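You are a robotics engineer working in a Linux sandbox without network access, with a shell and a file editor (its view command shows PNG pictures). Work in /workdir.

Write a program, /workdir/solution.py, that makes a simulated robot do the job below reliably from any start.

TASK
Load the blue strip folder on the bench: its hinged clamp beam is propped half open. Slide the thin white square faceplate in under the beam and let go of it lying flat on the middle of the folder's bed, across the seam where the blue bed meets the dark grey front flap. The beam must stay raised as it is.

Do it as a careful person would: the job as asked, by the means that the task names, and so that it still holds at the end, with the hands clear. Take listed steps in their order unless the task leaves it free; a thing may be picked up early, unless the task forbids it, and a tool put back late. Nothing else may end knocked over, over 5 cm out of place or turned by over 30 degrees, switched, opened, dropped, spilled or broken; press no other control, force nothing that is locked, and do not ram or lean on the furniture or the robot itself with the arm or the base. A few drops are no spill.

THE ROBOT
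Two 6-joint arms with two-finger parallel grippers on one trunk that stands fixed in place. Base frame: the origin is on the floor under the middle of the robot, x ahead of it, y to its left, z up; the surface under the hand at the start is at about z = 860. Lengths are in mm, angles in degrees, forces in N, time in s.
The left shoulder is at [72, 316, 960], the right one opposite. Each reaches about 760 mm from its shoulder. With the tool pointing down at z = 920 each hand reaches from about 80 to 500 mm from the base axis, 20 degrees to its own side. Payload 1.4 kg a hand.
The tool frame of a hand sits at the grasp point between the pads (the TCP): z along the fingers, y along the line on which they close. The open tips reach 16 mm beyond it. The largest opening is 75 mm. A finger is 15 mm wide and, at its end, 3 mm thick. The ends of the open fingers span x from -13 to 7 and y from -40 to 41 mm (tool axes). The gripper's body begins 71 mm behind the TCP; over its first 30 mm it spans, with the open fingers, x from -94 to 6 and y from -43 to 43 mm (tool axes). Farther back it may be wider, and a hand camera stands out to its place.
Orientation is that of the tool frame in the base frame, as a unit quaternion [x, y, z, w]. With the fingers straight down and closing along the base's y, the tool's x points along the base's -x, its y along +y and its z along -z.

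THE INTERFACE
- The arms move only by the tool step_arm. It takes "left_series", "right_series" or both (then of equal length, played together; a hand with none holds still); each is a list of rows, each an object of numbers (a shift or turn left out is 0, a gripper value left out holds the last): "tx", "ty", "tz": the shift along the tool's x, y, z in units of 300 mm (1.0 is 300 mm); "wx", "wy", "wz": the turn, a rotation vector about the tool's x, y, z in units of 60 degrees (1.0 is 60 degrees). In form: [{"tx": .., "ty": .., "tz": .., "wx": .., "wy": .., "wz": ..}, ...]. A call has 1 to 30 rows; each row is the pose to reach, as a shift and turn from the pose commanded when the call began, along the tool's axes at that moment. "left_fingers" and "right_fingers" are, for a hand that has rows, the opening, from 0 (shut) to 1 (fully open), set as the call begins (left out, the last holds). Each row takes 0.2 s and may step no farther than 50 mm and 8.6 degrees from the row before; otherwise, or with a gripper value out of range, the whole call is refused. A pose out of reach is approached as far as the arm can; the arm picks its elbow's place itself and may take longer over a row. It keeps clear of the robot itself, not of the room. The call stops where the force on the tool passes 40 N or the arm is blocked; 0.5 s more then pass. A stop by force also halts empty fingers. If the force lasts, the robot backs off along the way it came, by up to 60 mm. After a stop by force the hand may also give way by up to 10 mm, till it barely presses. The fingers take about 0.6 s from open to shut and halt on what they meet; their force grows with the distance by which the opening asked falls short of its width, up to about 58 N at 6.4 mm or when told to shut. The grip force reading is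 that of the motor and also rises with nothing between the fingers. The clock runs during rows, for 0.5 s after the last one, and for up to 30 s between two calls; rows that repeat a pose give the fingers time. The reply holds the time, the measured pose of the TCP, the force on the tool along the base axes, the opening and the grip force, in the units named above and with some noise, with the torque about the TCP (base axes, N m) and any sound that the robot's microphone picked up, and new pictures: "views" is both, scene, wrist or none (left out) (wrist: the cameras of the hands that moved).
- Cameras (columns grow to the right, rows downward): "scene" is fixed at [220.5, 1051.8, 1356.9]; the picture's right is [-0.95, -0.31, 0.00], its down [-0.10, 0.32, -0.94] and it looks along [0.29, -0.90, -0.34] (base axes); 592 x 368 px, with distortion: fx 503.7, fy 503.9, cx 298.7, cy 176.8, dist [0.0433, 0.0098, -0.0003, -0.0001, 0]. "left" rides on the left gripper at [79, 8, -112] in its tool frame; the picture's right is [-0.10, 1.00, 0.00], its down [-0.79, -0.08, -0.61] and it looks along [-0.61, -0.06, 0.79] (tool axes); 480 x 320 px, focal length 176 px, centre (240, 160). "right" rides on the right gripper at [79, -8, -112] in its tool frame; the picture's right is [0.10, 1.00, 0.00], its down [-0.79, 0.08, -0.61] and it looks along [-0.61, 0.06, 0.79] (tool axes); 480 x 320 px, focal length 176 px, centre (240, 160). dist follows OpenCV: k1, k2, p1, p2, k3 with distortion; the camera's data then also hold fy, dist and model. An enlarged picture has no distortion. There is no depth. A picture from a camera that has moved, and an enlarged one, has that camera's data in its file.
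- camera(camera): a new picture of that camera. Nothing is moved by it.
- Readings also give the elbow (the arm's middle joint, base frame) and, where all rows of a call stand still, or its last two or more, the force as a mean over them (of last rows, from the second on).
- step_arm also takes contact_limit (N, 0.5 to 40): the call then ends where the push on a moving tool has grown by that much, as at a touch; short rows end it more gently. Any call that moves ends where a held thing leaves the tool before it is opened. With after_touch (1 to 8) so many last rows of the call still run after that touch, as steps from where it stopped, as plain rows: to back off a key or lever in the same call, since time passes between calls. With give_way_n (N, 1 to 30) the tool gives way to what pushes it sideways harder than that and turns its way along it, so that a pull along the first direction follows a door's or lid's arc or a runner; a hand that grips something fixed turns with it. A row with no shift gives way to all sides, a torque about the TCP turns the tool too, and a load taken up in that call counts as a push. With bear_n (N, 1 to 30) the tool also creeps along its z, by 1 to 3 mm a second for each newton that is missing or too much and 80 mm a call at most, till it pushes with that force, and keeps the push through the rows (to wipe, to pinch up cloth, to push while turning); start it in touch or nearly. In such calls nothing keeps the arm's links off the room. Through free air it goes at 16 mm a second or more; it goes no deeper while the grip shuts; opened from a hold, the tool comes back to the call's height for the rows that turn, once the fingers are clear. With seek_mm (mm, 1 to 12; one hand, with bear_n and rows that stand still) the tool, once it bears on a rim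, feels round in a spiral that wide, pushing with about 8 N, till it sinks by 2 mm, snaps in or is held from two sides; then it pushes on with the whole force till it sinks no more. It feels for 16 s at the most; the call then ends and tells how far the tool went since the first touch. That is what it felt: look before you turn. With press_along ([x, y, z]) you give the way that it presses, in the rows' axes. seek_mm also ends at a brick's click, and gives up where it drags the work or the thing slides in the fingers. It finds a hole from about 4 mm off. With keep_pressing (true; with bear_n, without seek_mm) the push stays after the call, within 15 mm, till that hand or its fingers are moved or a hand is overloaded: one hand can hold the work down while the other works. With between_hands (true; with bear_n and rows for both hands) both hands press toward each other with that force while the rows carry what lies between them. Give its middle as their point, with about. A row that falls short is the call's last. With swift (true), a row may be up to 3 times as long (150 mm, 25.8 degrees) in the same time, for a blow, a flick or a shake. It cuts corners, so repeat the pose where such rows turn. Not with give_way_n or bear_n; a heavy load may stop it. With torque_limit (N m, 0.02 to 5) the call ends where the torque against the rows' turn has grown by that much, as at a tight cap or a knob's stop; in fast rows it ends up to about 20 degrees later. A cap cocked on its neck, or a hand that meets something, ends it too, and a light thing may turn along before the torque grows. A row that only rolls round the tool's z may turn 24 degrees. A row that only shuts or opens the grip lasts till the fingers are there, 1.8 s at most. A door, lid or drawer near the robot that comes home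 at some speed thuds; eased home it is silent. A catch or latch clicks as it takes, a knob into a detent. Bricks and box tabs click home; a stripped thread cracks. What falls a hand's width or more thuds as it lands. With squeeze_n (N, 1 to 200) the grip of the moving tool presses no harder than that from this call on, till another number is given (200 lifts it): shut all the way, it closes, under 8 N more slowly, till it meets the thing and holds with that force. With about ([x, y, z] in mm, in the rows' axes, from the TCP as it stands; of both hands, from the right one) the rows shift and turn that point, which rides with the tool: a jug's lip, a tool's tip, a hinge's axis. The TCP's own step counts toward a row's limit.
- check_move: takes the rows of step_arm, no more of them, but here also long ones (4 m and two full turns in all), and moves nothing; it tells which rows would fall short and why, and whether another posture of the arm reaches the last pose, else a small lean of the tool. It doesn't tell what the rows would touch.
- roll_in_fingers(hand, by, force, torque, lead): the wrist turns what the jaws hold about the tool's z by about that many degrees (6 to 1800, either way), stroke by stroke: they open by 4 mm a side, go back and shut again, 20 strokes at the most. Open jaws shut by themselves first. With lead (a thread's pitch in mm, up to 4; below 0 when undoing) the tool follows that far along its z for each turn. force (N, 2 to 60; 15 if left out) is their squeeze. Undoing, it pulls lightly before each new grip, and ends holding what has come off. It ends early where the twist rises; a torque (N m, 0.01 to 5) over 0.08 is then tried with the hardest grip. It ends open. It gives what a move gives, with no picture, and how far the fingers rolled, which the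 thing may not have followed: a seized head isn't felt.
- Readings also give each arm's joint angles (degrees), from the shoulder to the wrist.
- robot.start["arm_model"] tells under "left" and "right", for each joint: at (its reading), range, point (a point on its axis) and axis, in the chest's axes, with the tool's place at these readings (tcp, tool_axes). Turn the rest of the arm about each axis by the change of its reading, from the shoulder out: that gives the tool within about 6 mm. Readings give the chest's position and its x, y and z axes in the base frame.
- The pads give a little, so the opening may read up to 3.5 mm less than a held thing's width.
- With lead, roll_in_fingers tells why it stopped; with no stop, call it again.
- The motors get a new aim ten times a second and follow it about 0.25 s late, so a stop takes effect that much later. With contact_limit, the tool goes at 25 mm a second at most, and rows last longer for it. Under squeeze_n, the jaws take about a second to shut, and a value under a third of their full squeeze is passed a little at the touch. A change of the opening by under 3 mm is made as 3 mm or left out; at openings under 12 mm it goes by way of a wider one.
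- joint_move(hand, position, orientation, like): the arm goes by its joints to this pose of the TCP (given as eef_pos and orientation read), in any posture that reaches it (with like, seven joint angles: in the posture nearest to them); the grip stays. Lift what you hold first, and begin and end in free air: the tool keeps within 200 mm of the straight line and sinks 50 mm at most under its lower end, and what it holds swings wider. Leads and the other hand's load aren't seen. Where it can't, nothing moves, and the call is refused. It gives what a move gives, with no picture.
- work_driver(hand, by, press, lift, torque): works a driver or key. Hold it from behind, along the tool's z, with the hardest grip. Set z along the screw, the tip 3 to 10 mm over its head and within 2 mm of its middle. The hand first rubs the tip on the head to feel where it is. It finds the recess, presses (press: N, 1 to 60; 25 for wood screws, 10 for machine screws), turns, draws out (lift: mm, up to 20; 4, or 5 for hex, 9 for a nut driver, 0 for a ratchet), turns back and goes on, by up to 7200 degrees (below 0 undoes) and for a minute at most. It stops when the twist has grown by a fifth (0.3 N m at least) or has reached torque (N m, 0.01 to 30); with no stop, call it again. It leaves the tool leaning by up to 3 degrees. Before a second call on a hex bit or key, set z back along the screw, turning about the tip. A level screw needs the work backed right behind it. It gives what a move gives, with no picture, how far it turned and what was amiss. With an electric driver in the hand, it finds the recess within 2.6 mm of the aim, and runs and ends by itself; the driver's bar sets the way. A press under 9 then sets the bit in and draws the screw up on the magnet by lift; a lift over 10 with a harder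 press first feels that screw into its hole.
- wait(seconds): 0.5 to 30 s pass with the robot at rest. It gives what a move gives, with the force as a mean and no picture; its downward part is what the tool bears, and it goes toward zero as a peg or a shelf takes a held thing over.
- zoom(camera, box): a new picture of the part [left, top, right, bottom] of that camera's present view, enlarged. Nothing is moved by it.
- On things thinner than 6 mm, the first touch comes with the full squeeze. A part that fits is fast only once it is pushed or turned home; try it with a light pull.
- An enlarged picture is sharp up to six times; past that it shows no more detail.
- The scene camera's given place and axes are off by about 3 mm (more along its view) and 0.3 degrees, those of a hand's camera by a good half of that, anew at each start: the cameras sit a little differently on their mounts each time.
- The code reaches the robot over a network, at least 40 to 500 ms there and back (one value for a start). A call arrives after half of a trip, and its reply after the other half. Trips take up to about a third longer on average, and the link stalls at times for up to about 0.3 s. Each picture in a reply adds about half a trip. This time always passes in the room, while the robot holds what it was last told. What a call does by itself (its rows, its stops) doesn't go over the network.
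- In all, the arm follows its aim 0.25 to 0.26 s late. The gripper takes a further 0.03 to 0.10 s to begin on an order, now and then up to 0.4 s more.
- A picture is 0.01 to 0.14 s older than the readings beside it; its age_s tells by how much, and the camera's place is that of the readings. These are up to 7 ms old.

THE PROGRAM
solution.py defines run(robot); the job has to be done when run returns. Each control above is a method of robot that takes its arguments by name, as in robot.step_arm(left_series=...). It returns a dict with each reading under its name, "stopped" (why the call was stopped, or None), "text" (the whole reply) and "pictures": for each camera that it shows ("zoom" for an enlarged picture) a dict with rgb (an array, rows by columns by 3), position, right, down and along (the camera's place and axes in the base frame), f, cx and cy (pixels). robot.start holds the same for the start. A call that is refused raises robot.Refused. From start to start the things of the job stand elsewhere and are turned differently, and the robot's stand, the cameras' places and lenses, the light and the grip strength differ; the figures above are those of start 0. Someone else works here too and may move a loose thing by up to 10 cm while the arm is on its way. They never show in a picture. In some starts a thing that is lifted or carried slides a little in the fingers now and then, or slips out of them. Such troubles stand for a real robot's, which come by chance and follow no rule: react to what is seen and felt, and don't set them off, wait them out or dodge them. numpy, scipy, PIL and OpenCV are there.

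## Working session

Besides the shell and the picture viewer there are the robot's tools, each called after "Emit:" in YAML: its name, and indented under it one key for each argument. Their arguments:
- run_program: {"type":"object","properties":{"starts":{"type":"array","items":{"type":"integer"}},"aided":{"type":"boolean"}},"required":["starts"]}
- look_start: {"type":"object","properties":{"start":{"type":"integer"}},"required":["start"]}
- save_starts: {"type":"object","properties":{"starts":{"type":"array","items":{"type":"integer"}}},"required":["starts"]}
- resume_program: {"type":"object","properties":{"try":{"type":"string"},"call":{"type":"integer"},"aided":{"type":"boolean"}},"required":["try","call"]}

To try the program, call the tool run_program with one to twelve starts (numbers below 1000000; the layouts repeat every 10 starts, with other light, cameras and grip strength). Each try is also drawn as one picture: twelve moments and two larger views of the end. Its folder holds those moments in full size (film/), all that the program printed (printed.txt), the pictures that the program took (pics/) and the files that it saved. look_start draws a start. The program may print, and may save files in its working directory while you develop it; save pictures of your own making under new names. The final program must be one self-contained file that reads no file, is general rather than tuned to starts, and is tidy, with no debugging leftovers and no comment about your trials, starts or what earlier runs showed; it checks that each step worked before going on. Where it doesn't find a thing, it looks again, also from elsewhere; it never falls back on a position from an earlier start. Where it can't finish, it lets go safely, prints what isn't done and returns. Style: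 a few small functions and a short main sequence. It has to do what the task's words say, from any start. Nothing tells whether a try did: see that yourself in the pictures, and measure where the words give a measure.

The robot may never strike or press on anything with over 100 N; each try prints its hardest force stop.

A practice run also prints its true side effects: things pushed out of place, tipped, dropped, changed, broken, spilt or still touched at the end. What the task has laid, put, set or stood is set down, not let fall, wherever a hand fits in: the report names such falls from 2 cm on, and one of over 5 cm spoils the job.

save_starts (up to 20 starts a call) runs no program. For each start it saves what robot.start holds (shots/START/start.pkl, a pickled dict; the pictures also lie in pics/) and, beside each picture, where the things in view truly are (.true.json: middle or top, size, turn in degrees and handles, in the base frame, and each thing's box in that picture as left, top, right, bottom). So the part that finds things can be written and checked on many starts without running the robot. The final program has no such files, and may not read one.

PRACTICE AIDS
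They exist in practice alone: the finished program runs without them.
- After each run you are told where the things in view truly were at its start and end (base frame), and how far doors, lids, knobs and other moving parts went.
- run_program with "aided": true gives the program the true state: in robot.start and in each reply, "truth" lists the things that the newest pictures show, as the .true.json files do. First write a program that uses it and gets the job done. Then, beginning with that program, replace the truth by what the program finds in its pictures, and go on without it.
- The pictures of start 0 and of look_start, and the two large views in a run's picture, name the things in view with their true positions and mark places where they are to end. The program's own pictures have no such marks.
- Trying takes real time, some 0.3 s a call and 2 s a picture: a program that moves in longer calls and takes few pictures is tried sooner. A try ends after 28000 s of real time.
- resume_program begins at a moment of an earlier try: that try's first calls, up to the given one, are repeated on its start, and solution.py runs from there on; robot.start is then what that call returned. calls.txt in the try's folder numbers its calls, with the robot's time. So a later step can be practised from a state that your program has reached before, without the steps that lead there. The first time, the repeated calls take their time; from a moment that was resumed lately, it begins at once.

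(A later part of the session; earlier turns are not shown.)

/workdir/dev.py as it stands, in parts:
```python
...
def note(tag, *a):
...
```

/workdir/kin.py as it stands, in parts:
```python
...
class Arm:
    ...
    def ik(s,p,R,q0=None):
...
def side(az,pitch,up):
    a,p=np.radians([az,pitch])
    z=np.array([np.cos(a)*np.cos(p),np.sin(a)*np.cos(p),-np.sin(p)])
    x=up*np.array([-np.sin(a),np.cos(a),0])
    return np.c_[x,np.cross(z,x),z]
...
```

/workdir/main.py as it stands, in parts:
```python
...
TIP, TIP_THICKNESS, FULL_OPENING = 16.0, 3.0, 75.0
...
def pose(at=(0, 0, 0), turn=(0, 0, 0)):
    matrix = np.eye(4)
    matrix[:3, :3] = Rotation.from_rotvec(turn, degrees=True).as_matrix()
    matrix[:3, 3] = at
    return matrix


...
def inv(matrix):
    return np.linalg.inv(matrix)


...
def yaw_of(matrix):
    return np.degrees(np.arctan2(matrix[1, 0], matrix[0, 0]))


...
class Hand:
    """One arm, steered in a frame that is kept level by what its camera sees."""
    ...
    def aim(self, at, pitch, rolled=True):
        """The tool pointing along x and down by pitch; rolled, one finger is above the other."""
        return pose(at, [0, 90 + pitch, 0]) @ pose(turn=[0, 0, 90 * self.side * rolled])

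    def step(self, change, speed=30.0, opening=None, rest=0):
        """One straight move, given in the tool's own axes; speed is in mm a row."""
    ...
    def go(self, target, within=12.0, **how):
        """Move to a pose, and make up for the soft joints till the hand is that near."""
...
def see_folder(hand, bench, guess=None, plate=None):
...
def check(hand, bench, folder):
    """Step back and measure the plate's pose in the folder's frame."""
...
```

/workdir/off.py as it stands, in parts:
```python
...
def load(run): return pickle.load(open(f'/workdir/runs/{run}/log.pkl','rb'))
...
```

Emit:
run_program:
  starts: [6,8,10,11,12,14]
  aided: true

```text
start 6: the program ran to its end; ended at 42 s after 34 calls; force stops 0; side effects: blank faceplate is still touched; picture: runs/006_start6/film.png
truly, at the start (base frame, mm): blank faceplate middle [620.0, 320.0, 899.0], turned 90.0 degrees; folder bed top [670.0, 30.0, 980.0], turned 90.0 degrees; steel strap free end middle [419.0, 270.0, 860.0], turned to 0.0 degrees (shut 0.0, open 110.0); steel strap free end middle [419.0, 330.0, 860.0], turned to 0.0 degrees (shut 0.0, open 110.0); steel strap middle [480.0, 270.0, 860.0], turned -90.0 degrees; steel strap middle [480.0, 330.0, 860.0], turned -90.0 degrees; steel strap free end middle [419.0, 390.0, 860.0], turned to 0.0 degrees (shut 0.0, open 110.0); aluminium spacer middle [410.0, -330.0, 866.0], turned -90.0 degrees; steel strap middle [480.0, 390.0, 860.0], turned -90.0 degrees; rough packer middle [620.0, 320.0, 877.0], turned 180.0 degrees; strip folder apron middle [602.0, 30.0, 973.0], turned to -0.0 degrees (shut 0.0, open 100.0); pillar drill chuck guard middle [517.0, -569.0, 1059.0], turned to 0.0 degrees (shut 0.0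, open 110.0); pillar drill chuck middle [570.0, -570.0, 1051.0], turned to 0.0 degrees (shut 0.0, open 360.0); pillar drill quill middle [570.0, -570.0, 1119.0], slid to -0.0 (shut 0.0, open 65.0)
truly, at the end (base frame, mm): blank faceplate middle [663.0, 30.0, 1007.0], turned 97.0 degrees; folder bed top [670.0, 30.0, 980.0], turned 90.0 degrees; strip folder apron middle [602.0, 30.0, 973.0], turned to -0.0 degrees (shut 0.0, open 100.0); aluminium spacer middle [410.0, -330.0, 866.0], turned -90.0 degrees; strip folder clamp lock middle [720.0, -69.0, 1027.0], turned to 90.0 degrees (shut 0.0, open 90.0); strip folder clamp beam middle [769.0, 30.0, 1045.0], turned to 46.6 degrees (shut 0.0, open 105.0); aluminium spacer middle [470.0, -330.0, 866.0], turned -90.0 degrees; aluminium spacer middle [530.0, -330.0, 866.0], turned -90.0 degrees; steel strap middle [480.0, 270.0, 860.0], turned -90.0 degrees; rough packer middle [620.0, 320.0, 877.0], turned 180.0 degrees; steel strap free end middle [419.0, 270.0, 860.0], turned to 0.0 degrees (shut 0.0, open 110.0); steel strap middle [480.0, 330.0, 860.0], turned -90.0 degrees; steel strap free end middle [419.0, 330.0, 860.0], turned to 0.0 degrees (shut 0.0, open 110.0); pillar drill chuck middle [570.0, -570.0, 1051.0], turned to 0.0 degrees (shut 0.0, open 360.0); steel strap middle [480.0, 390.0, 860.0], turned -90.0 degrees; pillar drill plug middle [837.0, -370.0, 980.0], turned -90.0 degrees
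truly, parts that move: steel strap free end turns from 0 (shut) to 110 (open) degrees: 0 at the start, 0 to 0 on the way, 0 at the end; steel strap free end turns from 0 (shut) to 110 (open) degrees: 0 at the start, 0 to 0 on the way, 0 at the end; steel strap free end turns from 0 (shut) to 110 (open) degrees: 0 at the start, 0 to 0 on the way, 0 at the end; strip folder apron turns from 0 (shut) to 100 (open) degrees: -0 at the start, -0 to -0 on the way, -0 at the end; pillar drill chuck guard turns from 0 (shut) to 110 (open) degrees: 0 at the start, 0 to 0 on the way, 0 at the end; pillar drill chuck turns from 0 (shut) to 360 (open) degrees: 0 at the start, 0 to 0 on the way, 0 at the end; pillar drill quill slides from 0 (shut) to 65 (open) mm: -0 at the start, -0 to -0 on the way, -0 at the end; air punch right button slides from 0 (shut) to 5 (open) mm: -0 at the start, -0 to -0 on the way, -0 at the end
offset [-0.3  2.4] 12
line 462, in lay
    hand.go(folder @ pose([0, 0, 8]) @ leaning @ inv(grip), within=3, speed=15)
    ~~~~~~~^^^^^^^^^^^^^^^^^^^^^^^^^^^^^^^^^^^^^^^^^^^^^^^^^^^^^^^^^^^^^^^^^^^^
  File "solution.py", line 326, in go
    raise Failed("a pose is out of reach")
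<run_path>.Failed: a pose is out of reach

cpu 2.7

start 8: the program ran to its end; ended at 49 s after 42 calls; force stops 0; side effects: none; picture: runs/006_start8/film.png
truly, at the start (base frame, mm): blank faceplate middle [620.0, 320.0, 899.0], turned 90.0 degrees; folder bed top [670.0, 30.0, 980.0], turned 90.0 degrees; steel strap free end middle [419.0, 330.0, 860.0], turned to 0.0 degrees (shut 0.0, open 110.0); steel strap free end middle [419.0, 270.0, 860.0], turned to 0.0 degrees (shut 0.0, open 110.0); steel strap middle [480.0, 330.0, 860.0], turned -90.0 degrees; steel strap middle [480.0, 270.0, 860.0], turned -90.0 degrees; steel strap free end middle [419.0, 390.0, 860.0], turned to 0.0 degrees (shut 0.0, open 110.0); aluminium spacer middle [410.0, -330.0, 866.0], turned -90.0 degrees; steel strap middle [480.0, 390.0, 860.0], turned -90.0 degrees; aluminium spacer middle [470.0, -330.0, 866.0], turned -90.0 degrees; rough packer middle [620.0, 320.0, 877.0], turned 180.0 degrees; aluminium spacer middle [530.0, -330.0, 866.0], turned -90.0 degrees; strip folder apron middle [602.0, 30.0, 973.0], turned to -0.0 degrees (shut 0.0, open 100.0); pillar drill chuck guard middle [517.0, -569.0, 1059.0], turned to 0.0 degrees (shut 0.0, open 110.0); pillar drill chuck middle [570.0, -570.0, 1051.0], turned to 0.0 degrees (shut 0.0, open 360.0); pillar drill quill middle [570.0, -570.0, 1119.0], slid to -0.0 (shut 0.0, open 65.0)
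truly, at the end (base frame, mm): blank faceplate middle [675.0, 33.0, 985.0], turned 90.0 degrees; folder bed top [670.0, 30.0, 980.0], turned 90.0 degrees; strip folder apron middle [602.0, 30.0, 973.0], turned to -0.0 degrees (shut 0.0, open 100.0); aluminium spacer middle [410.0, -330.0, 866.0], turned -90.0 degrees; strip folder clamp lock middle [720.0, -69.0, 1027.0], turned to 90.0 degrees (shut 0.0, open 90.0); strip folder clamp beam middle [769.0, 30.0, 1045.0], turned to 46.6 degrees (shut 0.0, open 105.0); aluminium spacer middle [470.0, -330.0, 866.0], turned -90.0 degrees; aluminium spacer middle [530.0, -330.0, 866.0], turned -90.0 degrees; rough packer middle [620.0, 320.0, 877.0], turned -180.0 degrees; steel strap middle [480.0, 270.0, 860.0], turned -90.0 degrees; steel strap free end middle [419.0, 270.0, 860.0], turned to 0.0 degrees (shut 0.0, open 110.0); steel strap middle [480.0, 330.0, 860.0], turned -90.0 degrees; pillar drill chuck guard middle [517.0, -569.0, 1059.0], turned to 0.0 degrees (shut 0.0, open 110.0); steel strap free end middle [419.0, 330.0, 860.0], turned to 0.0 degrees (shut 0.0, open 110.0); steel strap middle [480.0, 390.0, 860.0], turned -90.0 degrees; steel strap free end middle [419.0, 390.0, 860.0], turned to 0.0 degrees (shut 0.0, open 110.0)
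truly, parts that move: steel strap free end turns from 0 (shut) to 110 (open) degrees: 0 at the start, 0 to 0 on the way, 0 at the end; steel strap free end turns from 0 (shut) to 110 (open) degrees: 0 at the start, 0 to 0 on the way, 0 at the end; steel strap free end turns from 0 (shut) to 110 (open) degrees: 0 at the start, 0 to 0 on the way, 0 at the end; strip folder apron turns from 0 (shut) to 100 (open) degrees: -0 at the start, -0 to -0 on the way, -0 at the end; pillar drill chuck guard turns from 0 (shut) to 110 (open) degrees: 0 at the start, 0 to 0 on the way, 0 at the end; pillar drill chuck turns from 0 (shut) to 360 (open) degrees: 0 at the start, 0 to 0 on the way, 0 at the end; pillar drill quill slides from 0 (shut) to 65 (open) mm: -0 at the start, -0 to -0 on the way, -0 at the end; air punch right button slides from 0 (shut) to 5 (open) mm: -0 at the start, -0 to -0 on the way, -0 at the end
offset [-5.2  3.2] -1
lder, off)
    ~~~~^^^^^^^^^^^^^^^^^^^
  File "solution.py", line 485, in drag
    hand.go(pose([0, 0, 30]) @ start, opening=0)
    ~~~~~~~^^^^^^^^^^^^^^^^^^^^^^^^^^^^^^^^^^^^^
  File "solution.py", line 326, in go
    raise Failed("a pose is out of reach")
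<run_path>.Failed: a pose is out of reach

cpu 2.9

start 10: the program ran to its end; ended at 72 s after 60 calls; force stops 0; side effects: none; picture: runs/006_start10/film.png
truly, at the start (base frame, mm): blank faceplate middle [570.0, 370.0, 899.0], turned 90.0 degrees; folder bed top [620.0, 80.0, 980.0], turned 90.0 degrees; aluminium spacer middle [360.0, -280.0, 866.0], turned -90.0 degrees; aluminium spacer middle [420.0, -280.0, 866.0], turned -90.0 degrees; aluminium spacer middle [480.0, -280.0, 866.0], turned -90.0 degrees; steel strap free end middle [369.0, 440.0, 860.0], turned to 0.0 degrees (shut 0.0, open 110.0); steel strap middle [430.0, 440.0, 860.0], turned -90.0 degrees; steel strap free end middle [369.0, 380.0, 860.0], turned to 0.0 degrees (shut 0.0, open 110.0); air punch right button middle [490.0, 640.0, 930.0], slid to -0.0 (shut 0.0, open 5.0); steel strap middle [430.0, 380.0, 860.0], turned -90.0 degrees; steel strap free end middle [369.0, 320.0, 860.0], turned to 0.0 degrees (shut 0.0, open 110.0); profile connector middle [370.0, 880.0, 871.0], turned -90.0 degrees; pillar drill chuck guard middle [467.0, -519.0, 1059.0], turned to 0.0 degrees (shut 0.0, open 110.0); steel strap middle [430.0, 320.0, 860.0], turned -90.0 degrees; pillar drill chuck middle [520.0, -520.0, 1051.0], turned to 0.0 degrees (shut 0.0, open 360.0); air punch ram middle [540.0, 800.0, 994.0], slid to -0.0 (shut 0.0, open 37.0)
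truly, at the end (base frame, mm): blank faceplate middle [629.0, 87.0, 985.0], turned 96.0 degrees; folder bed top [620.0, 80.0, 980.0], turned 90.0 degrees; aluminium spacer middle [360.0, -280.0, 866.0], turned -90.0 degrees; aluminium spacer middle [420.0, -280.0, 866.0], turned -90.0 degrees; aluminium spacer middle [480.0, -280.0, 866.0], turned -90.0 degrees; strip folder apron middle [552.0, 80.0, 973.0], turned to -0.0 degrees (shut 0.0, open 100.0); strip folder clamp lock middle [670.0, -19.0, 1027.0], turned to 90.0 degrees (shut 0.0, open 90.0); pillar drill chuck guard middle [467.0, -519.0, 1059.0], turned to 0.0 degrees (shut 0.0, open 110.0); strip folder clamp beam middle [719.0, 80.0, 1045.0], turned to 46.6 degrees (shut 0.0, open 105.0); pillar drill chuck middle [520.0, -520.0, 1051.0], turned to 0.0 degrees (shut 0.0, open 360.0); steel strap free end middle [369.0, 320.0, 860.0], turned to 0.0 degrees (shut 0.0, open 110.0); steel strap middle [430.0, 320.0, 860.0], turned -90.0 degrees; pillar drill quill middle [520.0, -520.0, 1119.0], slid to -0.0 (shut 0.0, open 65.0); steel strap free end middle [369.0, 380.0, 860.0], turned to 0.0 degrees (shut 0.0, open 110.0); steel strap middle [430.0, 380.0, 860.0], turned -90.0 degrees; safety goggles middle [380.0, -720.0, 897.0], turned -100.0 degrees
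truly, parts that move: steel strap free end turns from 0 (shut) to 110 (open) degrees: 0 at the start, 0 to 0 on the way, 0 at the end; steel strap free end turns from 0 (shut) to 110 (open) degrees: 0 at the start, 0 to 0 on the way, 0 at the end; air punch right button slides from 0 (shut) to 5 (open) mm: -0 at the start, -0 to -0 on the way, -0 at the end; steel strap free end turns from 0 (shut) to 110 (open) degrees: 0 at the start, 0 to 0 on the way, 0 at the end; pillar drill chuck guard turns from 0 (shut) to 110 (open) degrees: 0 at the start, 0 to 0 on the way, 0 at the end; pillar drill chuck turns from 0 (shut) to 360 (open) degrees: 0 at the start, 0 to 0 on the way, 0 at the end; air punch ram slides from 0 (shut) to 37 (open) mm: -0 at the start, -0 to -0 on the way, -0 at the end; strip folder apron turns from 0 (shut) to 100 (open) degrees: -0 at the start, -0 to -0 on the way, -0 at the end
offset [7.2 4.9] 9
cpu 3.3

start 11: the program ran to its end; ended at 45 s after 37 calls; force stops 0; side effects: none; picture: runs/006_start11/film.png
truly, at the start (base frame, mm): blank faceplate middle [620.0, 320.0, 899.0], turned 90.0 degrees; folder bed top [670.0, 30.0, 980.0], turned 90.0 degrees; steel strap free end middle [419.0, 330.0, 860.0], turned to 0.0 degrees (shut 0.0, open 110.0); steel strap free end middle [419.0, 270.0, 860.0], turned to 0.0 degrees (shut 0.0, open 110.0); steel strap middle [480.0, 330.0, 860.0], turned -90.0 degrees; steel strap free end middle [419.0, 390.0, 860.0], turned to 0.0 degrees (shut 0.0, open 110.0); steel strap middle [480.0, 270.0, 860.0], turned -90.0 degrees; aluminium spacer middle [410.0, -330.0, 866.0], turned -90.0 degrees; steel strap middle [480.0, 390.0, 860.0], turned -90.0 degrees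; aluminium spacer middle [470.0, -330.0, 866.0], turned -90.0 degrees; rough packer middle [620.0, 320.0, 877.0], turned 180.0 degrees; aluminium spacer middle [530.0, -330.0, 866.0], turned -90.0 degrees; profile connector middle [420.0, 577.0, 871.0], turned -90.0 degrees; strip folder apron middle [602.0, 30.0, 973.0], turned to -0.0 degrees (shut 0.0, open 100.0); pillar drill chuck guard middle [517.0, -569.0, 1059.0], turned to 0.0 degrees (shut 0.0, open 110.0); pillar drill chuck middle [570.0, -570.0, 1051.0], turned to 0.0 degrees (shut 0.0, open 360.0)
truly, at the end (base frame, mm): blank faceplate middle [671.0, 26.0, 985.0], turned 86.0 degrees; folder bed top [670.0, 30.0, 980.0], turned 90.0 degrees; aluminium spacer middle [410.0, -330.0, 866.0], turned -90.0 degrees; aluminium spacer middle [470.0, -330.0, 866.0], turned -90.0 degrees; aluminium spacer middle [530.0, -330.0, 866.0], turned -90.0 degrees; strip folder apron middle [602.0, 30.0, 973.0], turned to -0.0 degrees (shut 0.0, open 100.0); strip folder clamp lock middle [720.0, -69.0, 1027.0], turned to 90.0 degrees (shut 0.0, open 90.0); strip folder clamp beam middle [769.0, 30.0, 1045.0], turned to 46.6 degrees (shut 0.0, open 105.0); steel strap free end middle [419.0, 270.0, 860.0], turned to 0.0 degrees (shut 0.0, open 110.0); steel strap middle [480.0, 270.0, 860.0], turned -90.0 degrees; pillar drill chuck guard middle [517.0, -569.0, 1059.0], turned to 0.0 degrees (shut 0.0, open 110.0); pillar drill chuck middle [570.0, -570.0, 1051.0], turned to 0.0 degrees (shut 0.0, open 360.0); steel strap free end middle [419.0, 330.0, 860.0], turned to 0.0 degrees (shut 0.0, open 110.0); steel strap middle [480.0, 330.0, 860.0], turned -90.0 degrees; rough packer middle [620.0, 320.0, 877.0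], turned -180.0 degrees; pillar drill quill middle [570.0, -570.0, 1119.0], slid to -0.0 (shut 0.0, open 65.0)
truly, parts that move: steel strap free end turns from 0 (shut) to 110 (open) degrees: 0 at the start, 0 to 0 on the way, 0 at the end; steel strap free end turns from 0 (shut) to 110 (open) degrees: 0 at the start, 0 to 0 on the way, 0 at the end; steel strap free end turns from 0 (shut) to 110 (open) degrees: 0 at the start, 0 to 0 on the way, 0 at the end; strip folder apron turns from 0 (shut) to 100 (open) degrees: -0 at the start, -0 to -0 on the way, -0 at the end; pillar drill chuck guard turns from 0 (shut) to 110 (open) degrees: 0 at the start, 0 to 0 on the way, 0 at the end; pillar drill chuck turns from 0 (shut) to 360 (open) degrees: 0 at the start, 0 to 0 on the way, 0 at the end; air punch right button slides from 0 (shut) to 5 (open) mm: -0 at the start, -0 to -0 on the way, -0 at the end; strip folder clamp beam turns from 0 (shut) to 105 (open) degrees: 46.6 at the start, 46.6 to 46.6 on the way, 46.6 at the end
offset [-3.2 -2.1] -1
cpu 3.1

start 12: the program ran to its end; ended at 59 s after 42 calls; force stops 0; side effects: none; picture: runs/006_start12/film.png
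truly, at the start (base frame, mm): blank faceplate middle [620.0, 320.0, 899.0], turned 90.0 degrees; folder bed top [670.0, 30.0, 980.0], turned 90.0 degrees; steel strap free end middle [419.0, 270.0, 860.0], turned to 0.0 degrees (shut 0.0, open 110.0); steel strap free end middle [419.0, 330.0, 860.0], turned to 0.0 degrees (shut 0.0, open 110.0); steel strap middle [480.0, 270.0, 860.0], turned -90.0 degrees; steel strap middle [480.0, 330.0, 860.0], turned -90.0 degrees; steel strap free end middle [419.0, 390.0, 860.0], turned to 0.0 degrees (shut 0.0, open 110.0); aluminium spacer middle [410.0, -330.0, 866.0], turned -90.0 degrees; steel strap middle [480.0, 390.0, 860.0], turned -90.0 degrees; aluminium spacer middle [470.0, -330.0, 866.0], turned -90.0 degrees; rough packer middle [620.0, 320.0, 877.0], turned 180.0 degrees; aluminium spacer middle [530.0, -330.0, 866.0], turned -90.0 degrees; profile connector middle [420.0, 622.0, 871.0], turned -90.0 degrees; strip folder apron middle [602.0, 30.0, 973.0], turned to -0.0 degrees (shut 0.0, open 100.0); pillar drill chuck guard middle [517.0, -569.0, 1059.0], turned to 0.0 degrees (shut 0.0, open 110.0); pillar drill chuck middle [570.0, -570.0, 1051.0], turned to 0.0 degrees (shut 0.0, open 360.0)
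truly, at the end (base frame, mm): blank faceplate middle [675.0, 20.0, 985.0], turned 91.0 degrees; folder bed top [670.0, 30.0, 980.0], turned 90.0 degrees; strip folder apron middle [602.0, 30.0, 973.0], turned to -0.0 degrees (shut 0.0, open 100.0); aluminium spacer middle [410.0, -330.0, 866.0], turned -90.0 degrees; strip folder clamp lock middle [720.0, -69.0, 1027.0], turned to 90.0 degrees (shut 0.0, open 90.0); strip folder clamp beam middle [769.0, 30.0, 1045.0], turned to 46.6 degrees (shut 0.0, open 105.0); aluminium spacer middle [470.0, -330.0, 866.0], turned -90.0 degrees; aluminium spacer middle [530.0, -330.0, 866.0], turned -90.0 degrees; rough packer middle [620.0, 320.0, 877.0], turned -180.0 degrees; pillar drill chuck guard middle [517.0, -569.0, 1059.0], turned to 0.0 degrees (shut 0.0, open 110.0); pillar drill chuck middle [570.0, -570.0, 1051.0], turned to 0.0 degrees (shut 0.0, open 360.0); pillar drill quill middle [570.0, -570.0, 1119.0], slid to -0.0 (shut 0.0, open 65.0)
truly, parts that move: steel strap free end turns from 0 (shut) to 110 (open) degrees: 0 at the start, 0 to 0 on the way, 0 at the end; steel strap free end turns from 0 (shut) to 110 (open) degrees: 0 at the start, 0 to 0 on the way, 0 at the end; steel strap free end turns from 0 (shut) to 110 (open) degrees: 0 at the start, 0 to 0 on the way, 0 at the end; strip folder apron turns from 0 (shut) to 100 (open) degrees: -0 at the start, -0 to -0 on the way, -0 at the end; pillar drill chuck guard turns from 0 (shut) to 110 (open) degrees: 0 at the start, 0 to 0 on the way, 0 at the end; pillar drill chuck turns from 0 (shut) to 360 (open) degrees: 0 at the start, 0 to 0 on the way, 0 at the end; air punch right button slides from 0 (shut) to 5 (open) mm: -0 at the start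, -0 to -0 on the way, -0 at the end; strip folder clamp beam turns from 0 (shut) to 105 (open) degrees: 46.6 at the start, 46.6 to 46.6 on the way, 46.6 at the end
offset [ 2.2 -8.9] 3
lder, off)
    ~~~~^^^^^^^^^^^^^^^^^^^
  File "solution.py", line 485, in drag
    hand.go(pose([0, 0, 30]) @ start, opening=0)
    ~~~~~~~^^^^^^^^^^^^^^^^^^^^^^^^^^^^^^^^^^^^^
  File "solution.py", line 326, in go
    raise Failed("a pose is out of reach")
<run_path>.Failed: a pose is out of reach

cpu 3.1

start 14: the program ran to its end; ended at 56 s after 45 calls; force stops 0; side effects: none; picture: runs/006_start14/film.png
truly, at the start (base frame, mm): blank faceplate middle [620.0, 320.0, 899.0], turned 90.0 degrees; folder bed top [670.0, 30.0, 980.0], turned 90.0 degrees; steel strap free end middle [419.0, 270.0, 860.0], turned to 0.0 degrees (shut 0.0, open 110.0); steel strap free end middle [419.0, 330.0, 860.0], turned to 0.0 degrees (shut 0.0, open 110.0); steel strap middle [480.0, 270.0, 860.0], turned -90.0 degrees; steel strap middle [480.0, 330.0, 860.0], turned -90.0 degrees; steel strap free end middle [419.0, 390.0, 860.0], turned to 0.0 degrees (shut 0.0, open 110.0); aluminium spacer middle [410.0, -330.0, 866.0], turned -90.0 degrees; steel strap middle [480.0, 390.0, 860.0], turned -90.0 degrees; aluminium spacer middle [470.0, -330.0, 866.0], turned -90.0 degrees; rough packer middle [620.0, 320.0, 877.0], turned 180.0 degrees; aluminium spacer middle [530.0, -330.0, 866.0], turned -90.0 degrees; air punch right button middle [540.0, 590.0, 930.0], slid to -0.0 (shut 0.0, open 5.0); strip folder apron middle [602.0, 30.0, 973.0], turned to -0.0 degrees (shut 0.0, open 100.0); pillar drill chuck guard middle [517.0, -569.0, 1059.0], turned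 to 0.0 degrees (shut 0.0, open 110.0)
truly, at the end (base frame, mm): blank faceplate middle [671.0, 47.0, 985.0], turned 79.0 degrees; folder bed top [670.0, 30.0, 980.0], turned 90.0 degrees; strip folder apron middle [602.0, 30.0, 973.0], turned to -0.0 degrees (shut 0.0, open 100.0); aluminium spacer middle [410.0, -330.0, 866.0], turned -90.0 degrees; strip folder clamp beam middle [769.0, 30.0, 1045.0], turned to 46.6 degrees (shut 0.0, open 105.0); strip folder clamp lock middle [720.0, -69.0, 1027.0], turned to 90.0 degrees (shut 0.0, open 90.0); aluminium spacer middle [470.0, -330.0, 866.0], turned -90.0 degrees; aluminium spacer middle [530.0, -330.0, 866.0], turned -90.0 degrees; rough packer middle [620.0, 320.0, 877.0], turned 180.0 degrees; steel strap middle [480.0, 270.0, 860.0], turned -90.0 degrees; steel strap free end middle [419.0, 270.0, 860.0], turned to 0.0 degrees (shut 0.0, open 110.0); steel strap middle [480.0, 330.0, 860.0], turned -90.0 degrees; pillar drill chuck guard middle [517.0, -569.0, 1059.0], turned to 0.0 degrees (shut 0.0, open 110.0); steel strap free end middle [419.0, 330.0, 860.0], turned to 0.0 degrees (shut 0.0, open 110.0); steel strap middle [480.0, 390.0, 860.0], turned -90.0 degrees; pillar drill chuck middle [570.0, -570.0, 1051.0], turned to 0.0 degrees (shut 0.0, open 360.0)
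truly, parts that move: steel strap free end turns from 0 (shut) to 110 (open) degrees: 0 at the start, 0 to 0 on the way, 0 at the end; steel strap free end turns from 0 (shut) to 110 (open) degrees: 0 at the start, 0 to 0 on the way, 0 at the end; steel strap free end turns from 0 (shut) to 110 (open) degrees: 0 at the start, 0 to 0 on the way, 0 at the end; air punch right button slides from 0 (shut) to 5 (open) mm: -0 at the start, -0 to -0 on the way, -0 at the end; strip folder apron turns from 0 (shut) to 100 (open) degrees: -0 at the start, -0 to -0 on the way, -0 at the end; pillar drill chuck guard turns from 0 (shut) to 110 (open) degrees: 0 at the start, 0 to 0 on the way, 0 at the end; strip folder clamp beam turns from 0 (shut) to 105 (open) degrees: 46.6 at the start, 46.6 to 46.6 on the way, 46.6 at the end; strip folder clamp lock turns from 0 (shut) to 90 (open) degrees: 90 at the start, 90 to 90 on the way, 90 at the end
offset [-5.6 13.8] -10
n.py", line 489, in drag
    hand.go(folder @ inv(off) @ inv(folder) @ hand.tool, within=2, speed=3)
    ~~~~~~~^^^^^^^^^^^^^^^^^^^^^^^^^^^^^^^^^^^^^^^^^^^^^^^^^^^^^^^^^^^^^^^^
  File "solution.py", line 326, in go
    raise Failed("a pose is out of reach")
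<run_path>.Failed: a pose is out of reach

cpu 3.0
```

```bash
cd /workdir && cat > tr.sh <<'E'
#!/bin/bash
# tr.sh run from [to]
awk -v a="#$2 " -v b="#${3:-999} " 'index($0,a)==1{p=1} index($0,b)==1{p=0} p' runs/$1/trace.txt | grep -v "^ *File\|^ *[~^]\|Traceback" | sed -e 's/step_arm //; s/ packer.*//; s/  */ /g; s/\[ /[/g; s/\. / /g; s/drift.*//' | cut -c1-${W:-260}
E
chmod +x tr.sh; ./tr.sh 006_start6 28; echo; ./tr.sh 006_start8 36; echo; ./tr.sh 006_start10 35; echo;  ./tr.sh 006_start14 36; cat kin.py
```

```text
#28 t 36.9 p [596.1, 32.5, 1047.4] w 8.0 f [-4.6, 3.6, -0.8] q [38 41 0 56 31 121 -66.] | miss [1.8 -3 0.6] [0.2 0.4 0.2]
#29 camera TRUE [628.0, 28.0, 1031.0] 90.0 32 rel [-42 -2 51.]
 fit folder_edges share 0.98 of 1 guesses [686.8 38.2 981.5] rot [0.1 -0 0.6] 
#30 zoom TRUE [628.0, 28.0, 1031.0] 90.0 32 rel [-42 -2 51.]
 fit held_edges share 0.00 of 1 guesses [635.7 34.5 1032.7] rot [-0.5 29.8 0 ] 
 grip [41.8 0 -4.5] rot [0 0 0.]
 rel [-48.8 -2.9 55.3] rot [-0.3 29.8 -0.6]
 offset [-0.3 2.4 0 ] rot [0 0 11.7]
#31 t 39.2 p [629.1, 30.3, 1020.8] w 8.0 f [4.1, -3.3, 0.7] q [37 64 0 19 50 124 -62.] 
 TEXT ['left hand out of reach, approached as far as the arm can: row 3 (row 3: the arm is stretched; short by 10.0 mm and 2.0 degrees)'] | miss [-0.9 16.5 14.8] [-1.4 4.9 -4 ]
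#32 t 40.3 p [631.2, 30.3, 1025.2] w 8.0 f [4.4, -3.2, -1.3] q [37 64 0 19 49 125 -62.] 
 TEXT ['left hand out of reach, approached as far as the arm can: row 1 (row 1: the arm is stretched; short by 10.0 mm and 3.0 degrees)'] | miss [-1 11.3 15.8] [-0.2 4.7 -2.9]
#33 t 41.3 p [631.4, 30.5, 1024.8] w 8.0 f [2.8, -2.0, -0.4] q [37 64 0 19 49 125 -62.] 
 TEXT ['left hand out of reach, approached as far as the arm can: row 1 (row 1: the arm is stretched; short by 20.0 mm and 6.0 degrees)'] | miss [-1.2 11.5 15.4] [-0.2 4.7 -2.9]
#34 t 42.3 p [631.4, 30.5, 1024.8] w 8.0 f [2.3, -1.6, 0.1] q [37 64 0 19 49 125 -62.] 
 TEXT ['left hand out of reach, approached as far as the arm can: row 1 (row 1: the arm is stretched; short by 19.0 mm and 6.0 degrees)'] | miss [-1.2 11.5 15.4] [-0.2 4.7 -2.9]
 _run(_Spy(robot))
 lay(hand, folder, grip)
 return _lay(hand, folder @ o, grip)
 hand.go(folder @ pose([0, 0, 8]) @ leaning @ inv(grip), within=3, speed=15)
 raise Failed("a pose is out of reach")
<run_path>.Failed: a pose is out of reach


#36 t 43.6 p [530.3, 26.8, 1089.1] w 40.0 f [-0.1, 1.0, -2.5] q [43 31 0 61 41 124 -62.] | miss [2.1 7.6 -4.2] [-1.3 -0.4 -0.7]
#37 camera TRUE [675.0, 33.0, 985.0] 90.0 1 rel [5 3 5.]
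 fit folder_edges share 1.00 of 1 guesses [661.3 27.1 989.8] rot [-0.3 0.3 -0.6] 
#38 zoom TRUE [675.0, 33.0, 985.0] 90.0 1 rel [5 3 5.]
 fit plate_edges share 0.95 of 3 guesses [666.6 31.9 995.3] rot [-0.4 -2.4 -0.2] 
 rel [3.8 3.6 7.9] rot [-0.4 -2.4 0.4]
#39 t 46.1 p [620.2, 29.2, 1083.1] w 0.0 f [-3.8, 2.6, -1.4] q [36 57 0 18 53 118 -66.] 
 TEXT ['left hand out of reach, approached as far as the arm can: row 4 (row 4: the arm is stretched; short by 10.0 mm and 0.0 degrees)'] | miss [0.1 -8.8 50.2] [3.7 0.6 1.6]
#40 t 47.0 p [619.9, 30.0, 1066.8] w 0.0 f [-5.1, 3.8, -1.9] q [36 57 0 21 53 118 -66.] 
 TEXT ['left hand out of reach, approached as far as the arm can: row 1 (row 1: the arm is stretched; short by 22.0 mm and 2.0 degrees)'] | miss [-1.7 6.3 41.3] [1.6 -0.1 0.3]
#41 t 47.8 p [621.9, 29.3, 1061.1] w 0.0 f [1.7, -1.4, 0.2] q [36 58 0 21 52 118 -66.] 
 TEXT ['left hand out of reach, approached as far as the arm can: row 1 (row 1: the arm is stretched; short by 19.0 mm and 1.0 degrees)'] | miss [-1.1 9.8 36.3] [1.4 -0.3 0.3]
#42 t 48.7 p [624.2, 30.8, 1058.2] w 0.0 f [2.8, -1.9, -0.1] q [36 58 0 22 51 118 -66.] 
 TEXT ['left hand out of reach, approached as far as the arm can: row 1 (row 1: the arm is stretched; short by 16.0 mm and 1.0 degrees)'] | miss [-2.7 10.8 32.7] [1.2 -0.3 0.3]
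 _run(_Spy(robot))
 drag(hand, folder, off)
 hand.go(pose([0, 0, 30]) @ start, opening=0)
 raise Failed("a pose is out of reach")
<run_path>.Failed: a pose is out of reach


#35 t 44.1 p [477.0, 75.3, 1090.8] w 39.8 f [-0.2, -0.6, -2.0] q [44 13 0 87 32 125 -58.] | miss [-4.2 5.5 -2.2] [-1 -0.6 0.2]
#36 camera TRUE [630.0, 87.0, 985.0] 96.0 1 rel [10 7 5.]
 fit folder_edges share 1.00 of 1 guesses [605.5 80.5 986 ] rot [-0.2 0.2 1.3] 
#37 zoom TRUE [630.0, 87.0, 985.0] 96.0 1 rel [10 7 5.]
 fit plate_edges share 0.93 of 3 guesses [614 88.9 991.1] rot [-0.4 -2.2 7.6] 
 rel [7.6 7.6 8.4] rot [-0.4 -2.2 6.3]
#38 t 46.6 p [603.2, 72.7, 1052.4] w 0.0 f [-11.1, 7.0, -4.5] q [34 39 0 58 34 118 -63.] | miss [6.4 -3.2 8.2] [0.8 1 0.2]
#39 t 48.2 p [607.9, 79.8, 1024.4] w 0.0 f [-8.1, 5.2, -1.3] q [33 39 0 62 29 117 -64.] | miss [-0.6 -1.9 0.9] [-0.1 -0 -0.1]
#40 t 49.1 p [608.0, 79.1, 1024.3] w 0.0 f [5.1, -3.8, 3.0] q [33 39 0 62 29 117 -64.] | miss [0.1 -1.8 0.8] [-0.1 0 -0.1]
#41 t 50.5 p [611.2, 77.5, 1014.3] w 0.0 f [2.9, -1.8, 1.7] q [33 40 0 65 25 117 -64.] 
 touch [11.8 5.6 12.9] rot [93 98.7 48.5]
#42 t 52.2 p [606.0, 71.9, 1014.1] w 0.0 f [-2.8, 2.8, -0.9] q [33 36 0 73 19 114 -68.] | miss [-1 -0.5 -3.2] [1 -0.9 0.2]
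#43 t 53.1 p [604.1, 71.4, 1014.8] w 0.0 f [1.2, -0.2, 0.9] q [33 35 0 73 20 113 -69.] | miss [-0.6 0.2 -1.2] [0 -0.2 -0.3]
#44 t 54.6 p [598.5, 72.5, 1036.7] w 0.0 f [-4.3, 3.7, -2.9] q [33 35 0 66 29 112 -69.] | miss [-1.2 13.8 -3.7] [-2.8 0.2 -1 ]
#45 t 55.5 p [602.8, 69.9, 1054.5] w 0.0 f [-4.6, 3.4, -3.1] q [33 35 0 64 29 112 -68.] | miss [1.6 -2.8 3.8] [-0.2 0.6 0.2]
#46 t 57.2 p [482.1, 65.1, 1093.5] w 0.0 f [4.3, -4.3, 2.4] q [44 15 0 85 32 125 -59.] | miss [4.9 0.5 -6.4] [-0 0 0.1]
#47 camera TRUE [629.0, 87.0, 985.0] 96.0 1 rel [9 7 5.]
 fit folder_edges share 1.00 of 1 guesses [605.6 81.1 986.8] rot [0.1 -0.1 1.5] 
#48 zoom TRUE [629.0, 87.0, 985.0] 96.0 1 rel [9 7 5.]
 fit plate_edges share 0.94 of 3 guesses [612.6 88.6 990.5] rot [-0.5 -2.1 7.6] 
 rel [7.2 7.6 8.5] rot [-0.5 -2.1 6.1]
#49 t 59.6 p [603.2, 84.6, 1050.8] w 0.0 f [-8.7, 6.2, -2.2] q [33 37 0 61 32 118 -64.] | miss [-5.6 -4 6.1] [1 0.2 0.8]
#50 t 60.9 p [605.4, 81.4, 1025.7] w 0.0 f [-6.2, 3.2, 0.1] q [33 39 0 63 29 118 -64.] | miss [-2.5 -2.7 2.9] [-0.1 -0.3 -0.2]
#51 t 61.9 p [606.5, 78.3, 1020.3] w 0.0 f [5.7, -3.7, 3.1] q [33 39 0 64 29 118 -64.] | miss [0.7 1.1 -1.1] [-0.2 -0.1 -0.4]
#52 t 63.2 p [610.8, 76.3, 1013.9] w 0.0 f [2.9, -2.3, 2.6] q [33 39 0 66 24 118 -64.] 
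 touch [12.3 4.4 13.1] rot [92.7 98.3 48.7]
#53 t 64.7 p [606.8, 71.1, 1014.4] w 0.0 f [4.6, -2.9, 3.0] q [33 36 0 73 18 115 -68.] | miss [-1.4 -1.6 -3.4] [1 -1.3 0.1]
#54 t 65.6 p [603.1, 67.6, 1014.5] w 0.0 f [5.4, -3.6, 4.9] q [33 35 0 73 19 113 -68.] | miss [1.8 0.8 -0.6] [-0.1 0.7 -0.2]
#55 t 66.5 p [603.5, 68.4, 1014.6] w 0.0 f [3.6, -2.6, 2.3] q [33 35 0 74 19 113 -68.] | miss [1 0.5 -0.8] [0 0.6 -0.1]
#56 t 68.0 p [598.2, 71.0, 1042.4] w 0.0 f [-7.1, 5.4, -3.3] q [33 35 0 66 29 113 -68.] | miss [-2.8 8.9 0.2] [-2.1 -0.7 -0.4]
#57 t 69.7 p [481.2, 64.0, 1089.6] w 0.0 f [4.9, -5.0, 2.4] q [44 15 0 84 32 124 -59.] | miss [5.2 3.2 -8.2] [-1.3 0.5 -0.4]
#58 camera TRUE [629.0, 87.0, 985.0] 96.0 1 rel [9 7 5.]
 fit folder_edges share 0.99 of 1 guesses [605.5 81.1 986.5] rot [-0 0 1.5] 
#59 zoom TRUE [629.0, 87.0, 985.0] 96.0 1 rel [9 7 5.]
 fit plate_edges share 0.94 of 3 guesses [612.2 88.8 990.4] rot [-0.5 -2.1 7.4] 
 rel [6.7 7.4 8.4] rot [-0.5 -2.1 5.9]
#60 t 72.0 p [388.5, 71.0, 1153.2] w 0.0 f [1.8, -2.7, 2.7] q [56 1 0 90 41 137 -52.] | miss [-2.5 0.4 2 ] [0.2 0.4 0.2]

#36 zoom TRUE [669.0, 48.0, 985.0] 79.0 1 rel [-1 18 5.]
 fit plate_edges share 1.00 of 3 guesses [674 54.9 985 ] rot [-0.4 -2.2 -9.4] 
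 rel [-1.7 17.6 6.7] rot [-0.4 -2.2 -10.7]
#37 t 47.0 p [648.6, 52.6, 1038.4] w 0.0 f [-2.9, 2.8, 0.3] q [32 61 0 18 52 111 -71.] 
 TEXT ['left hand out of reach, approached as far as the arm can: row 5 (row 5: the arm is stretched; short by 7.0 mm and 0.0 degrees)'] | miss [1.5 1.1 12.1] [0.6 -0.5 0.5]
#38 t 47.9 p [649.8, 52.7, 1032.3] w 0.0 f [-3.6, 1.2, 0.3] q [32 62 0 18 52 111 -71.] 
 TEXT ['left hand out of reach, approached as far as the arm can: row 1 (row 1: the arm is stretched; short by 10.0 mm and 1.0 degrees)'] | miss [1.3 5.2 7.4] [0.1 -0.7 0.4]
#39 t 49.3 p [659.4, 53.6, 999.1] w 0.0 f [-4.9, 2.2, -0.8] q [31 59 0 30 43 110 -72.] | miss [-0.1 8.1 -7.2] [-0.9 -0.3 -0.5]
#40 t 50.3 p [658.7, 53.7, 1008.0] w 0.0 f [7.4, -5.4, 0.9] q [31 59 0 30 44 110 -72.] | miss [-0.2 1.7 -1 ] [-0.1 0.1 -0.2]
#41 t 51.9 p [660.9, 52.4, 998.5] w 0.0 f [6.2, -4.1, 2.1] q [31 57 0 36 38 110 -72.] 
 touch [0.5 16.3 9.7] rot [99.2 90.6 44.5]
#42 t 53.4 p [660.2, 50.6, 1005.3] w 0.0 f [-2.9, 3.4, -0.2] q [32 65 0 19 48 113 -69.] 
 TEXT ['left hand out of reach, approached as far as the arm can: row 4 (row 4: the arm is stretched; short by 6.0 mm and 2.0 degrees)'] | miss [-17.5 -3.9 6.8] [-0 6.2 -4.1]
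#43 t 54.4 p [658.7, 51.0, 1000.6] w 0.0 f [-5.7, 3.2, -0.2] q [32 65 0 19 49 113 -68.] 
 TEXT ['left hand out of reach, approached as far as the arm can: row 1 (row 1: the arm is stretched; short by 9.0 mm and 3.0 degrees)'] | miss [-18 0.7 4.9] [-0.4 5.5 -3.9]
#44 t 55.3 p [658.8, 51.1, 1001.9] w 0.0 f [-2.7, 2.2, -0.5] q [32 65 0 19 49 113 -68.] 
 TEXT ['left hand out of reach, approached as far as the arm can: row 1 (row 1: the arm is stretched; short by 10.0 mm and 3.0 degrees)'] | miss [-18.1 -0.4 5.7] [-0.2 5.6 -3.7]
#45 t 56.4 p [658.8, 51.0, 1002.0] w 0.0 f [-2.2, 3.0, -0.2] q [32 65 0 19 49 113 -68.] 
 TEXT ['left hand out of reach, approached as far as the arm can: row 1 (row 1: the arm is stretched; short by 9.0 mm and 3.0 degrees)'] | miss [-18 -0.5 5.7] [-0.2 5.6 -3.7]
 _run(_Spy(robot))
 drag(hand, folder, off)
 hand.go(folder @ inv(off) @ inv(folder) @ hand.tool, within=2, speed=3)
 raise Failed("a pose is out of reach")
<run_path>.Failed: a pose is out of reach

import numpy as np, pickle
from scipy.spatial.transform import Rotation as Rot
from scipy.optimize import least_squares
class Arm:
    def __init__(s, start, hand):
        m=start['arm_model'][hand]; s.m=m
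        s.at=np.array(m['at']); s.rng=np.array(m['range']); s.pt=np.array(m['point']); s.ax=np.array(m['axis'])
        s.c=np.array(start['chest position'])
    def fk(s,q,all=False):
        R=np.eye(3);t=np.zeros(3);pts=[]
        for i in range(7):
            pts.append(R@s.pt[i]+t+s.c)
            if i==2: continue
            Ri=Rot.from_rotvec(s.ax[i]/np.linalg.norm(s.ax[i])*np.radians(q[i]-s.at[i])).as_matrix()
            t=t+R@(s.pt[i]-Ri@s.pt[i]);R=R@Ri
        p=R@np.array(s.m['tcp'])+t+s.c; Rt=R@np.array(s.m['tool_axes']).T
        return (p,Rt,pts) if all else (p,Rt)
    def ik(s,p,R,q0=None):
        idx=[0,1,3,4,5,6]
        def f(x):
            q=np.zeros(7);q[idx]=x
            pp,RR=s.fk(q)
            return np.r_[pp-p,200*Rot.from_matrix(RR@R.T).as_rotvec()]
        best=None
        for g in ([q0] if q0 is not None else [])+[[0,20,0,100,0,90,80],[0,20,0,100,0,90,-80]]:
            r=least_squares(f,np.array(g,float)[idx],bounds=(s.rng[idx,0],s.rng[idx,1]))
            if best is None or r.cost<best.cost-1e-3: best=r
        q=np.zeros(7);q[idx]=best.x
        return q,np.linalg.norm(best.fun)
def side(az,pitch,up):
    a,p=np.radians([az,pitch])
    z=np.array([np.cos(a)*np.cos(p),np.sin(a)*np.cos(p),-np.sin(p)])
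    x=up*np.array([-np.sin(a),np.cos(a),0])
    return np.c_[x,np.cross(z,x),z]
if __name__=='__main__':
    np.set_printoptions(precision=0,suppress=True)
    st=pickle.load(open('shots/2/start.pkl','rb'))
    A=Arm(st,'left')
    print(A.fk(A.at)[1].round(2), Rot.from_quat(st['left_orientation']).as_matrix().round(2))
    for up in (1,-1):
        for n,p in dict(pickA=(529,370,900),pickB=(579,320,900),preA=(470,370,960),near=(429,370,900),near2=(470,270,900),placeA=(575,80,1005),placeB=(625,30,1005),backA=(480,80,1080)).items():
            for pitch in (12,25,45):
                q,e=A.ik(np.array(p,float),side(0,pitch,up))
                print(up,n,pitch,q,round(e,1))
```

```bash
cd /workdir && ./tr.sh 006_start8 29 35; ./tr.sh 006_start11 27 36; cat > t5.py <<'E'
from kin import *
np.set_printoptions(precision=0,suppress=True)
st=pickle.load(open('shots/2/start.pkl','rb'))
A=Arm(st,'left')
print(A.rng.T, A.pt)
def wristdist(p,R): return np.linalg.norm(p+R@[-44,0,-220]-np.array([72,316,960]))
for az in (0,-10,-20,-30):
    for pitch in (15,20,25,30,40):
        R=side(az,pitch,1)
        p=np.array([670-28,30,1025.])
        q,e=A.ik(p,R); print(az,pitch,q,round(e,1),round(wristdist(p,R)))
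E
python3 t5.py; head -c 600 runs/006_start10/calls.txt; tail -n 30 runs/006_start10/calls.txt | cut -c1-100 | head -8
```

```text
#29 t 33.6 p [631.7, 31.5, 1041.8] w 7.8 f [5.3, -4.5, 2.5] q [36 46 0 54 23 120 -71.] | miss [0.4 -1.7 -1.1] [0.6 0 0.3]
#30 t 34.5 p [631.7, 32.1, 1042.0] w 7.8 f [6.0, -4.7, 0.6] q [36 46 0 54 23 120 -71.] | miss [-0.2 -1.9 -1 ] [0.6 -0.1 0.1]
#31 t 36.8 p [631.8, 31.1, 1042.1] w 40.0 f [0.8, -1.4, 0.1] q [36 46 0 54 22 120 -71.] 
#32 t 38.3 p [628.1, 34.1, 1020.8] w 39.7 f [6.8, -5.9, 2.9] q [36 46 0 59 20 120 -71.] | miss [-3 3.4 2.4] [-1.2 -0.9 -0.9]
#33 t 39.2 p [628.7, 33.1, 1020.5] w 40.0 f [1.6, -2.1, 1.0] q [36 46 0 59 19 120 -71.] | miss [-2 3.3 1.7] [-0.8 -0.6 -0.4]
#34 t 40.1 p [631.4, 29.7, 1021.1] w 40.0 f [4.5, -4.4, 2.3] q [36 46 0 59 17 119 -71.] | miss [1.4 1.5 -0.4] [-0.2 0.5 0 ]
#27 t 33.3 p [638.6, 29.1, 1043.2] w 7.9 f [-7.2, 5.2, -2.9] q [36 53 0 40 34 121 -72.] | miss [1 -2.7 0.1] [0.3 0 0.2]
#28 t 34.6 p [640.4, 28.3, 1031.6] w 7.9 f [3.1, -3.0, 1.3] q [36 52 0 44 30 121 -72.] | miss [1.7 -0.5 -3.3] [0.7 -0 0.4]
#29 t 35.5 p [639.9, 29.3, 1032.1] w 7.9 f [5.6, -4.1, 0.8] q [36 52 0 44 30 121 -73.] | miss [0.7 -0.7 -2.6] [0.5 0.3 0.1]
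#30 t 36.4 p [638.2, 30.1, 1032.5] w 7.9 f [6.4, -5.4, 2.6] q [36 52 0 44 30 121 -73.] | miss [-0 -0.2 -0.9] [0.2 0.1 -0.1]
#31 t 37.9 p [634.7, 32.2, 1028.0] w 40.1 f [-1.6, 1.3, -2.2] q [36 52 0 44 32 121 -72.] 
#32 t 39.2 p [633.7, 32.6, 1012.3] w 40.1 f [3.7, -3.1, 1.2] q [36 52 0 48 30 121 -72.] | miss [-0.2 2.3 -0.3] [-0.8 -0.2 -0.4]
#33 t 41.1 p [602.0, 34.4, 1012.5] w 39.8 f [10.1, -8.1, 1.3] q [38 42 0 64 22 123 -71.] | miss [-1.7 0.4 -2.9] [0.1 -0 0.2]
#34 t 42.7 p [536.5, 32.3, 1087.2] w 40.1 f [-1.2, 1.1, -2.1] q [43 34 0 57 44 125 -64.] | miss [0.7 2.3 -1.5] [-0.3 0.3 -0.4]
#35 camera TRUE [671.0, 26.0, 985.0] 86.0 1 rel [1 -4 5.]
 fit folder_edges share 0.99 of 1 guesses [672.3 22.7 986.6] rot [-0.1 -0.1 -0.6] 
[[-148.  -88.    0.    2.  -88.    2. -118.]
 [ 173.  118.    0.  175.   88.  178.  118.]] [[ 60. 300. -41.]
 [ 80. 300.   0.]
 [ 80. 300.   0.]
 [198. 300. 236.]
 [441. 301. 167.]
 [480. 302.  93.]
 [441. 302.  57.]]
0 15 [ 37.  46.   0.  70.  -7. 125. -79.] 0.0 502
0 20 [ 36.  46.   0.  64.   4. 124. -76.] 0.0 510
0 25 [ 36.  48.   0.  56.  15. 122. -73.] 0.0 521
0 30 [ 36.  52.   0.  45.  28. 120. -70.] 0.0 532
0 40 [ 35.  65.   0.  14.  54. 115. -67.] 9.0 559
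-10 15 [ 34.  41.   0.  80. -14. 114. -83.] 0.0 474
-10 20 [ 34.  41.   0.  74.  -4. 113. -81.] 0.0 484
-10 25 [ 34.  42.   0.  68.   7. 112. -79.] 0.0 496
-10 30 [ 34.  44.   0.  60.  18. 110. -78.] 0.0 509
-10 40 [ 33.  56.   0.  30.  46. 107. -75.] 0.0 538
-20 15 [ 32.  37.   0.  86. -18. 101. -87.] 0.0 454
-20 20 [ 32.  37.   0.  81.  -8. 101. -86.] 0.0 464
-20 25 [ 31.  38.   0.  75.   2. 100. -85.] 0.0 477
-20 30 [ 31.  40.   0.  68.  13. 100. -84.] 0.0 491
-20 40 [ 31.  48.   0.  46.  37.  98. -83.] 0.0 522
-30 15 [ 28.  35.   0.  90. -20.  88. -90.] 0.0 441
-30 20 [ 28.  35.   0.  85. -10.  89. -91.] 0.0 452
-30 25 [ 28.  36.   0.  79.   0.  89. -91.] 0.0 465
-30 30 [ 28.  37.   0.  72.  11.  89. -91.] 0.0 479
-30 40 [ 29.  44.   0.  52.  33.  89. -91.] 0.0 512
1 1.4 s step_arm
2 4.9 s step_arm
3 5.1 s camera
4 6.1 s camera
5 10.3 s step_arm
6 10.5 s zoom
7 12.2 s step_arm
8 12.4 s zoom
9 13.7 s step_arm
10 14.6 s step_arm
11 14.8 s zoom
12 16.0 s step_arm
13 17.3 s step_arm
14 18.4 s step_arm
15 19.4 s step_arm
16 20.9 s step_arm
17 22.4 s step_arm
18 22.6 s zoom
19 24.4 s step_arm
20 27.2 s step_arm
21 27.5 s camera
22 29.9 s step_arm
23 30.8 s step_arm
24 31.0 s camera
25 31.4 s zoom
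26 33.2 s step_arm
27 34.1 s step_arm
28 35.2 s step_arm
29 36.2 s step_arm
30 37.0 s step_arm
31 37.9 s step_arm
32 39.5 s step_arm
33 40.7 s step_arm
34 42.6 s step31 37.9 s step_arm
32 39.5 s step_arm
33 40.7 s step_arm
34 42.6 s step_arm
35 44.1 s step_arm
36 44.4 s camera
37 44.8 s zoom
38 46.6 s step_arm
```

```bash
cd /workdir && cat > exp.py <<'E'

def _resume(robot):
    start = dict(robot.start); start["pictures"] = robot.camera(camera="left")["pictures"]
    robot.start = start
    return Hand(robot, "left")

def drag2(hand, folder, off, press, pitch):
    off = pose([*off[:2, 3], 0], [0, 0, yaw_of(off)])
    touch = pose(turn=[0, 0, -22]) @ hand.aim([0, 0, 10 + TIP_THICKNESS], pitch) @ pose([0, 0, -TIP])
    start = folder @ off @ pose(turn=[0, 0, -yaw_of(off) / 2]) @ touch
    hand.go(pose([0, 0, 25]) @ start, opening=0)
    hand.go(pose([0, 0, 5]) @ start, within=3, speed=10)
    hand.step(inv(hand.tool) @ pose([0, 0, -5 - press]) @ hand.tool, speed=5)
    note("touch", inv(folder) @ hand.tool @ pose([0, 0, TIP]))
    hand.go(folder @ inv(off) @ inv(folder) @ hand.tool, within=2.5, speed=3)
    note("end", inv(folder) @ hand.tool @ pose([0, 0, TIP]))
    hand.step(inv(hand.tool) @ pose([0, 0, 30 + press]) @ hand.tool, speed=10)

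def _run(robot):
    hand = _resume(robot)
    folder = see_folder(hand, 860)
    folder, off = check(hand, 860, folder)
    for press, pitch, goal in ((15, 36, pose()), (22, 36, pose([-6, -12, 0], [0, 0, -8])), (15, 36, pose()), (22, 28, pose([5, 12, 0], [0, 0, 0]))):
        drag2(hand, folder @ goal, inv(goal) @ off, press, pitch)
        folder, off = check(hand, 860, folder)
E
cat main.py dev.py exp.py > solution.py; python3 -c "import solution"
```

```text
(no output)
```

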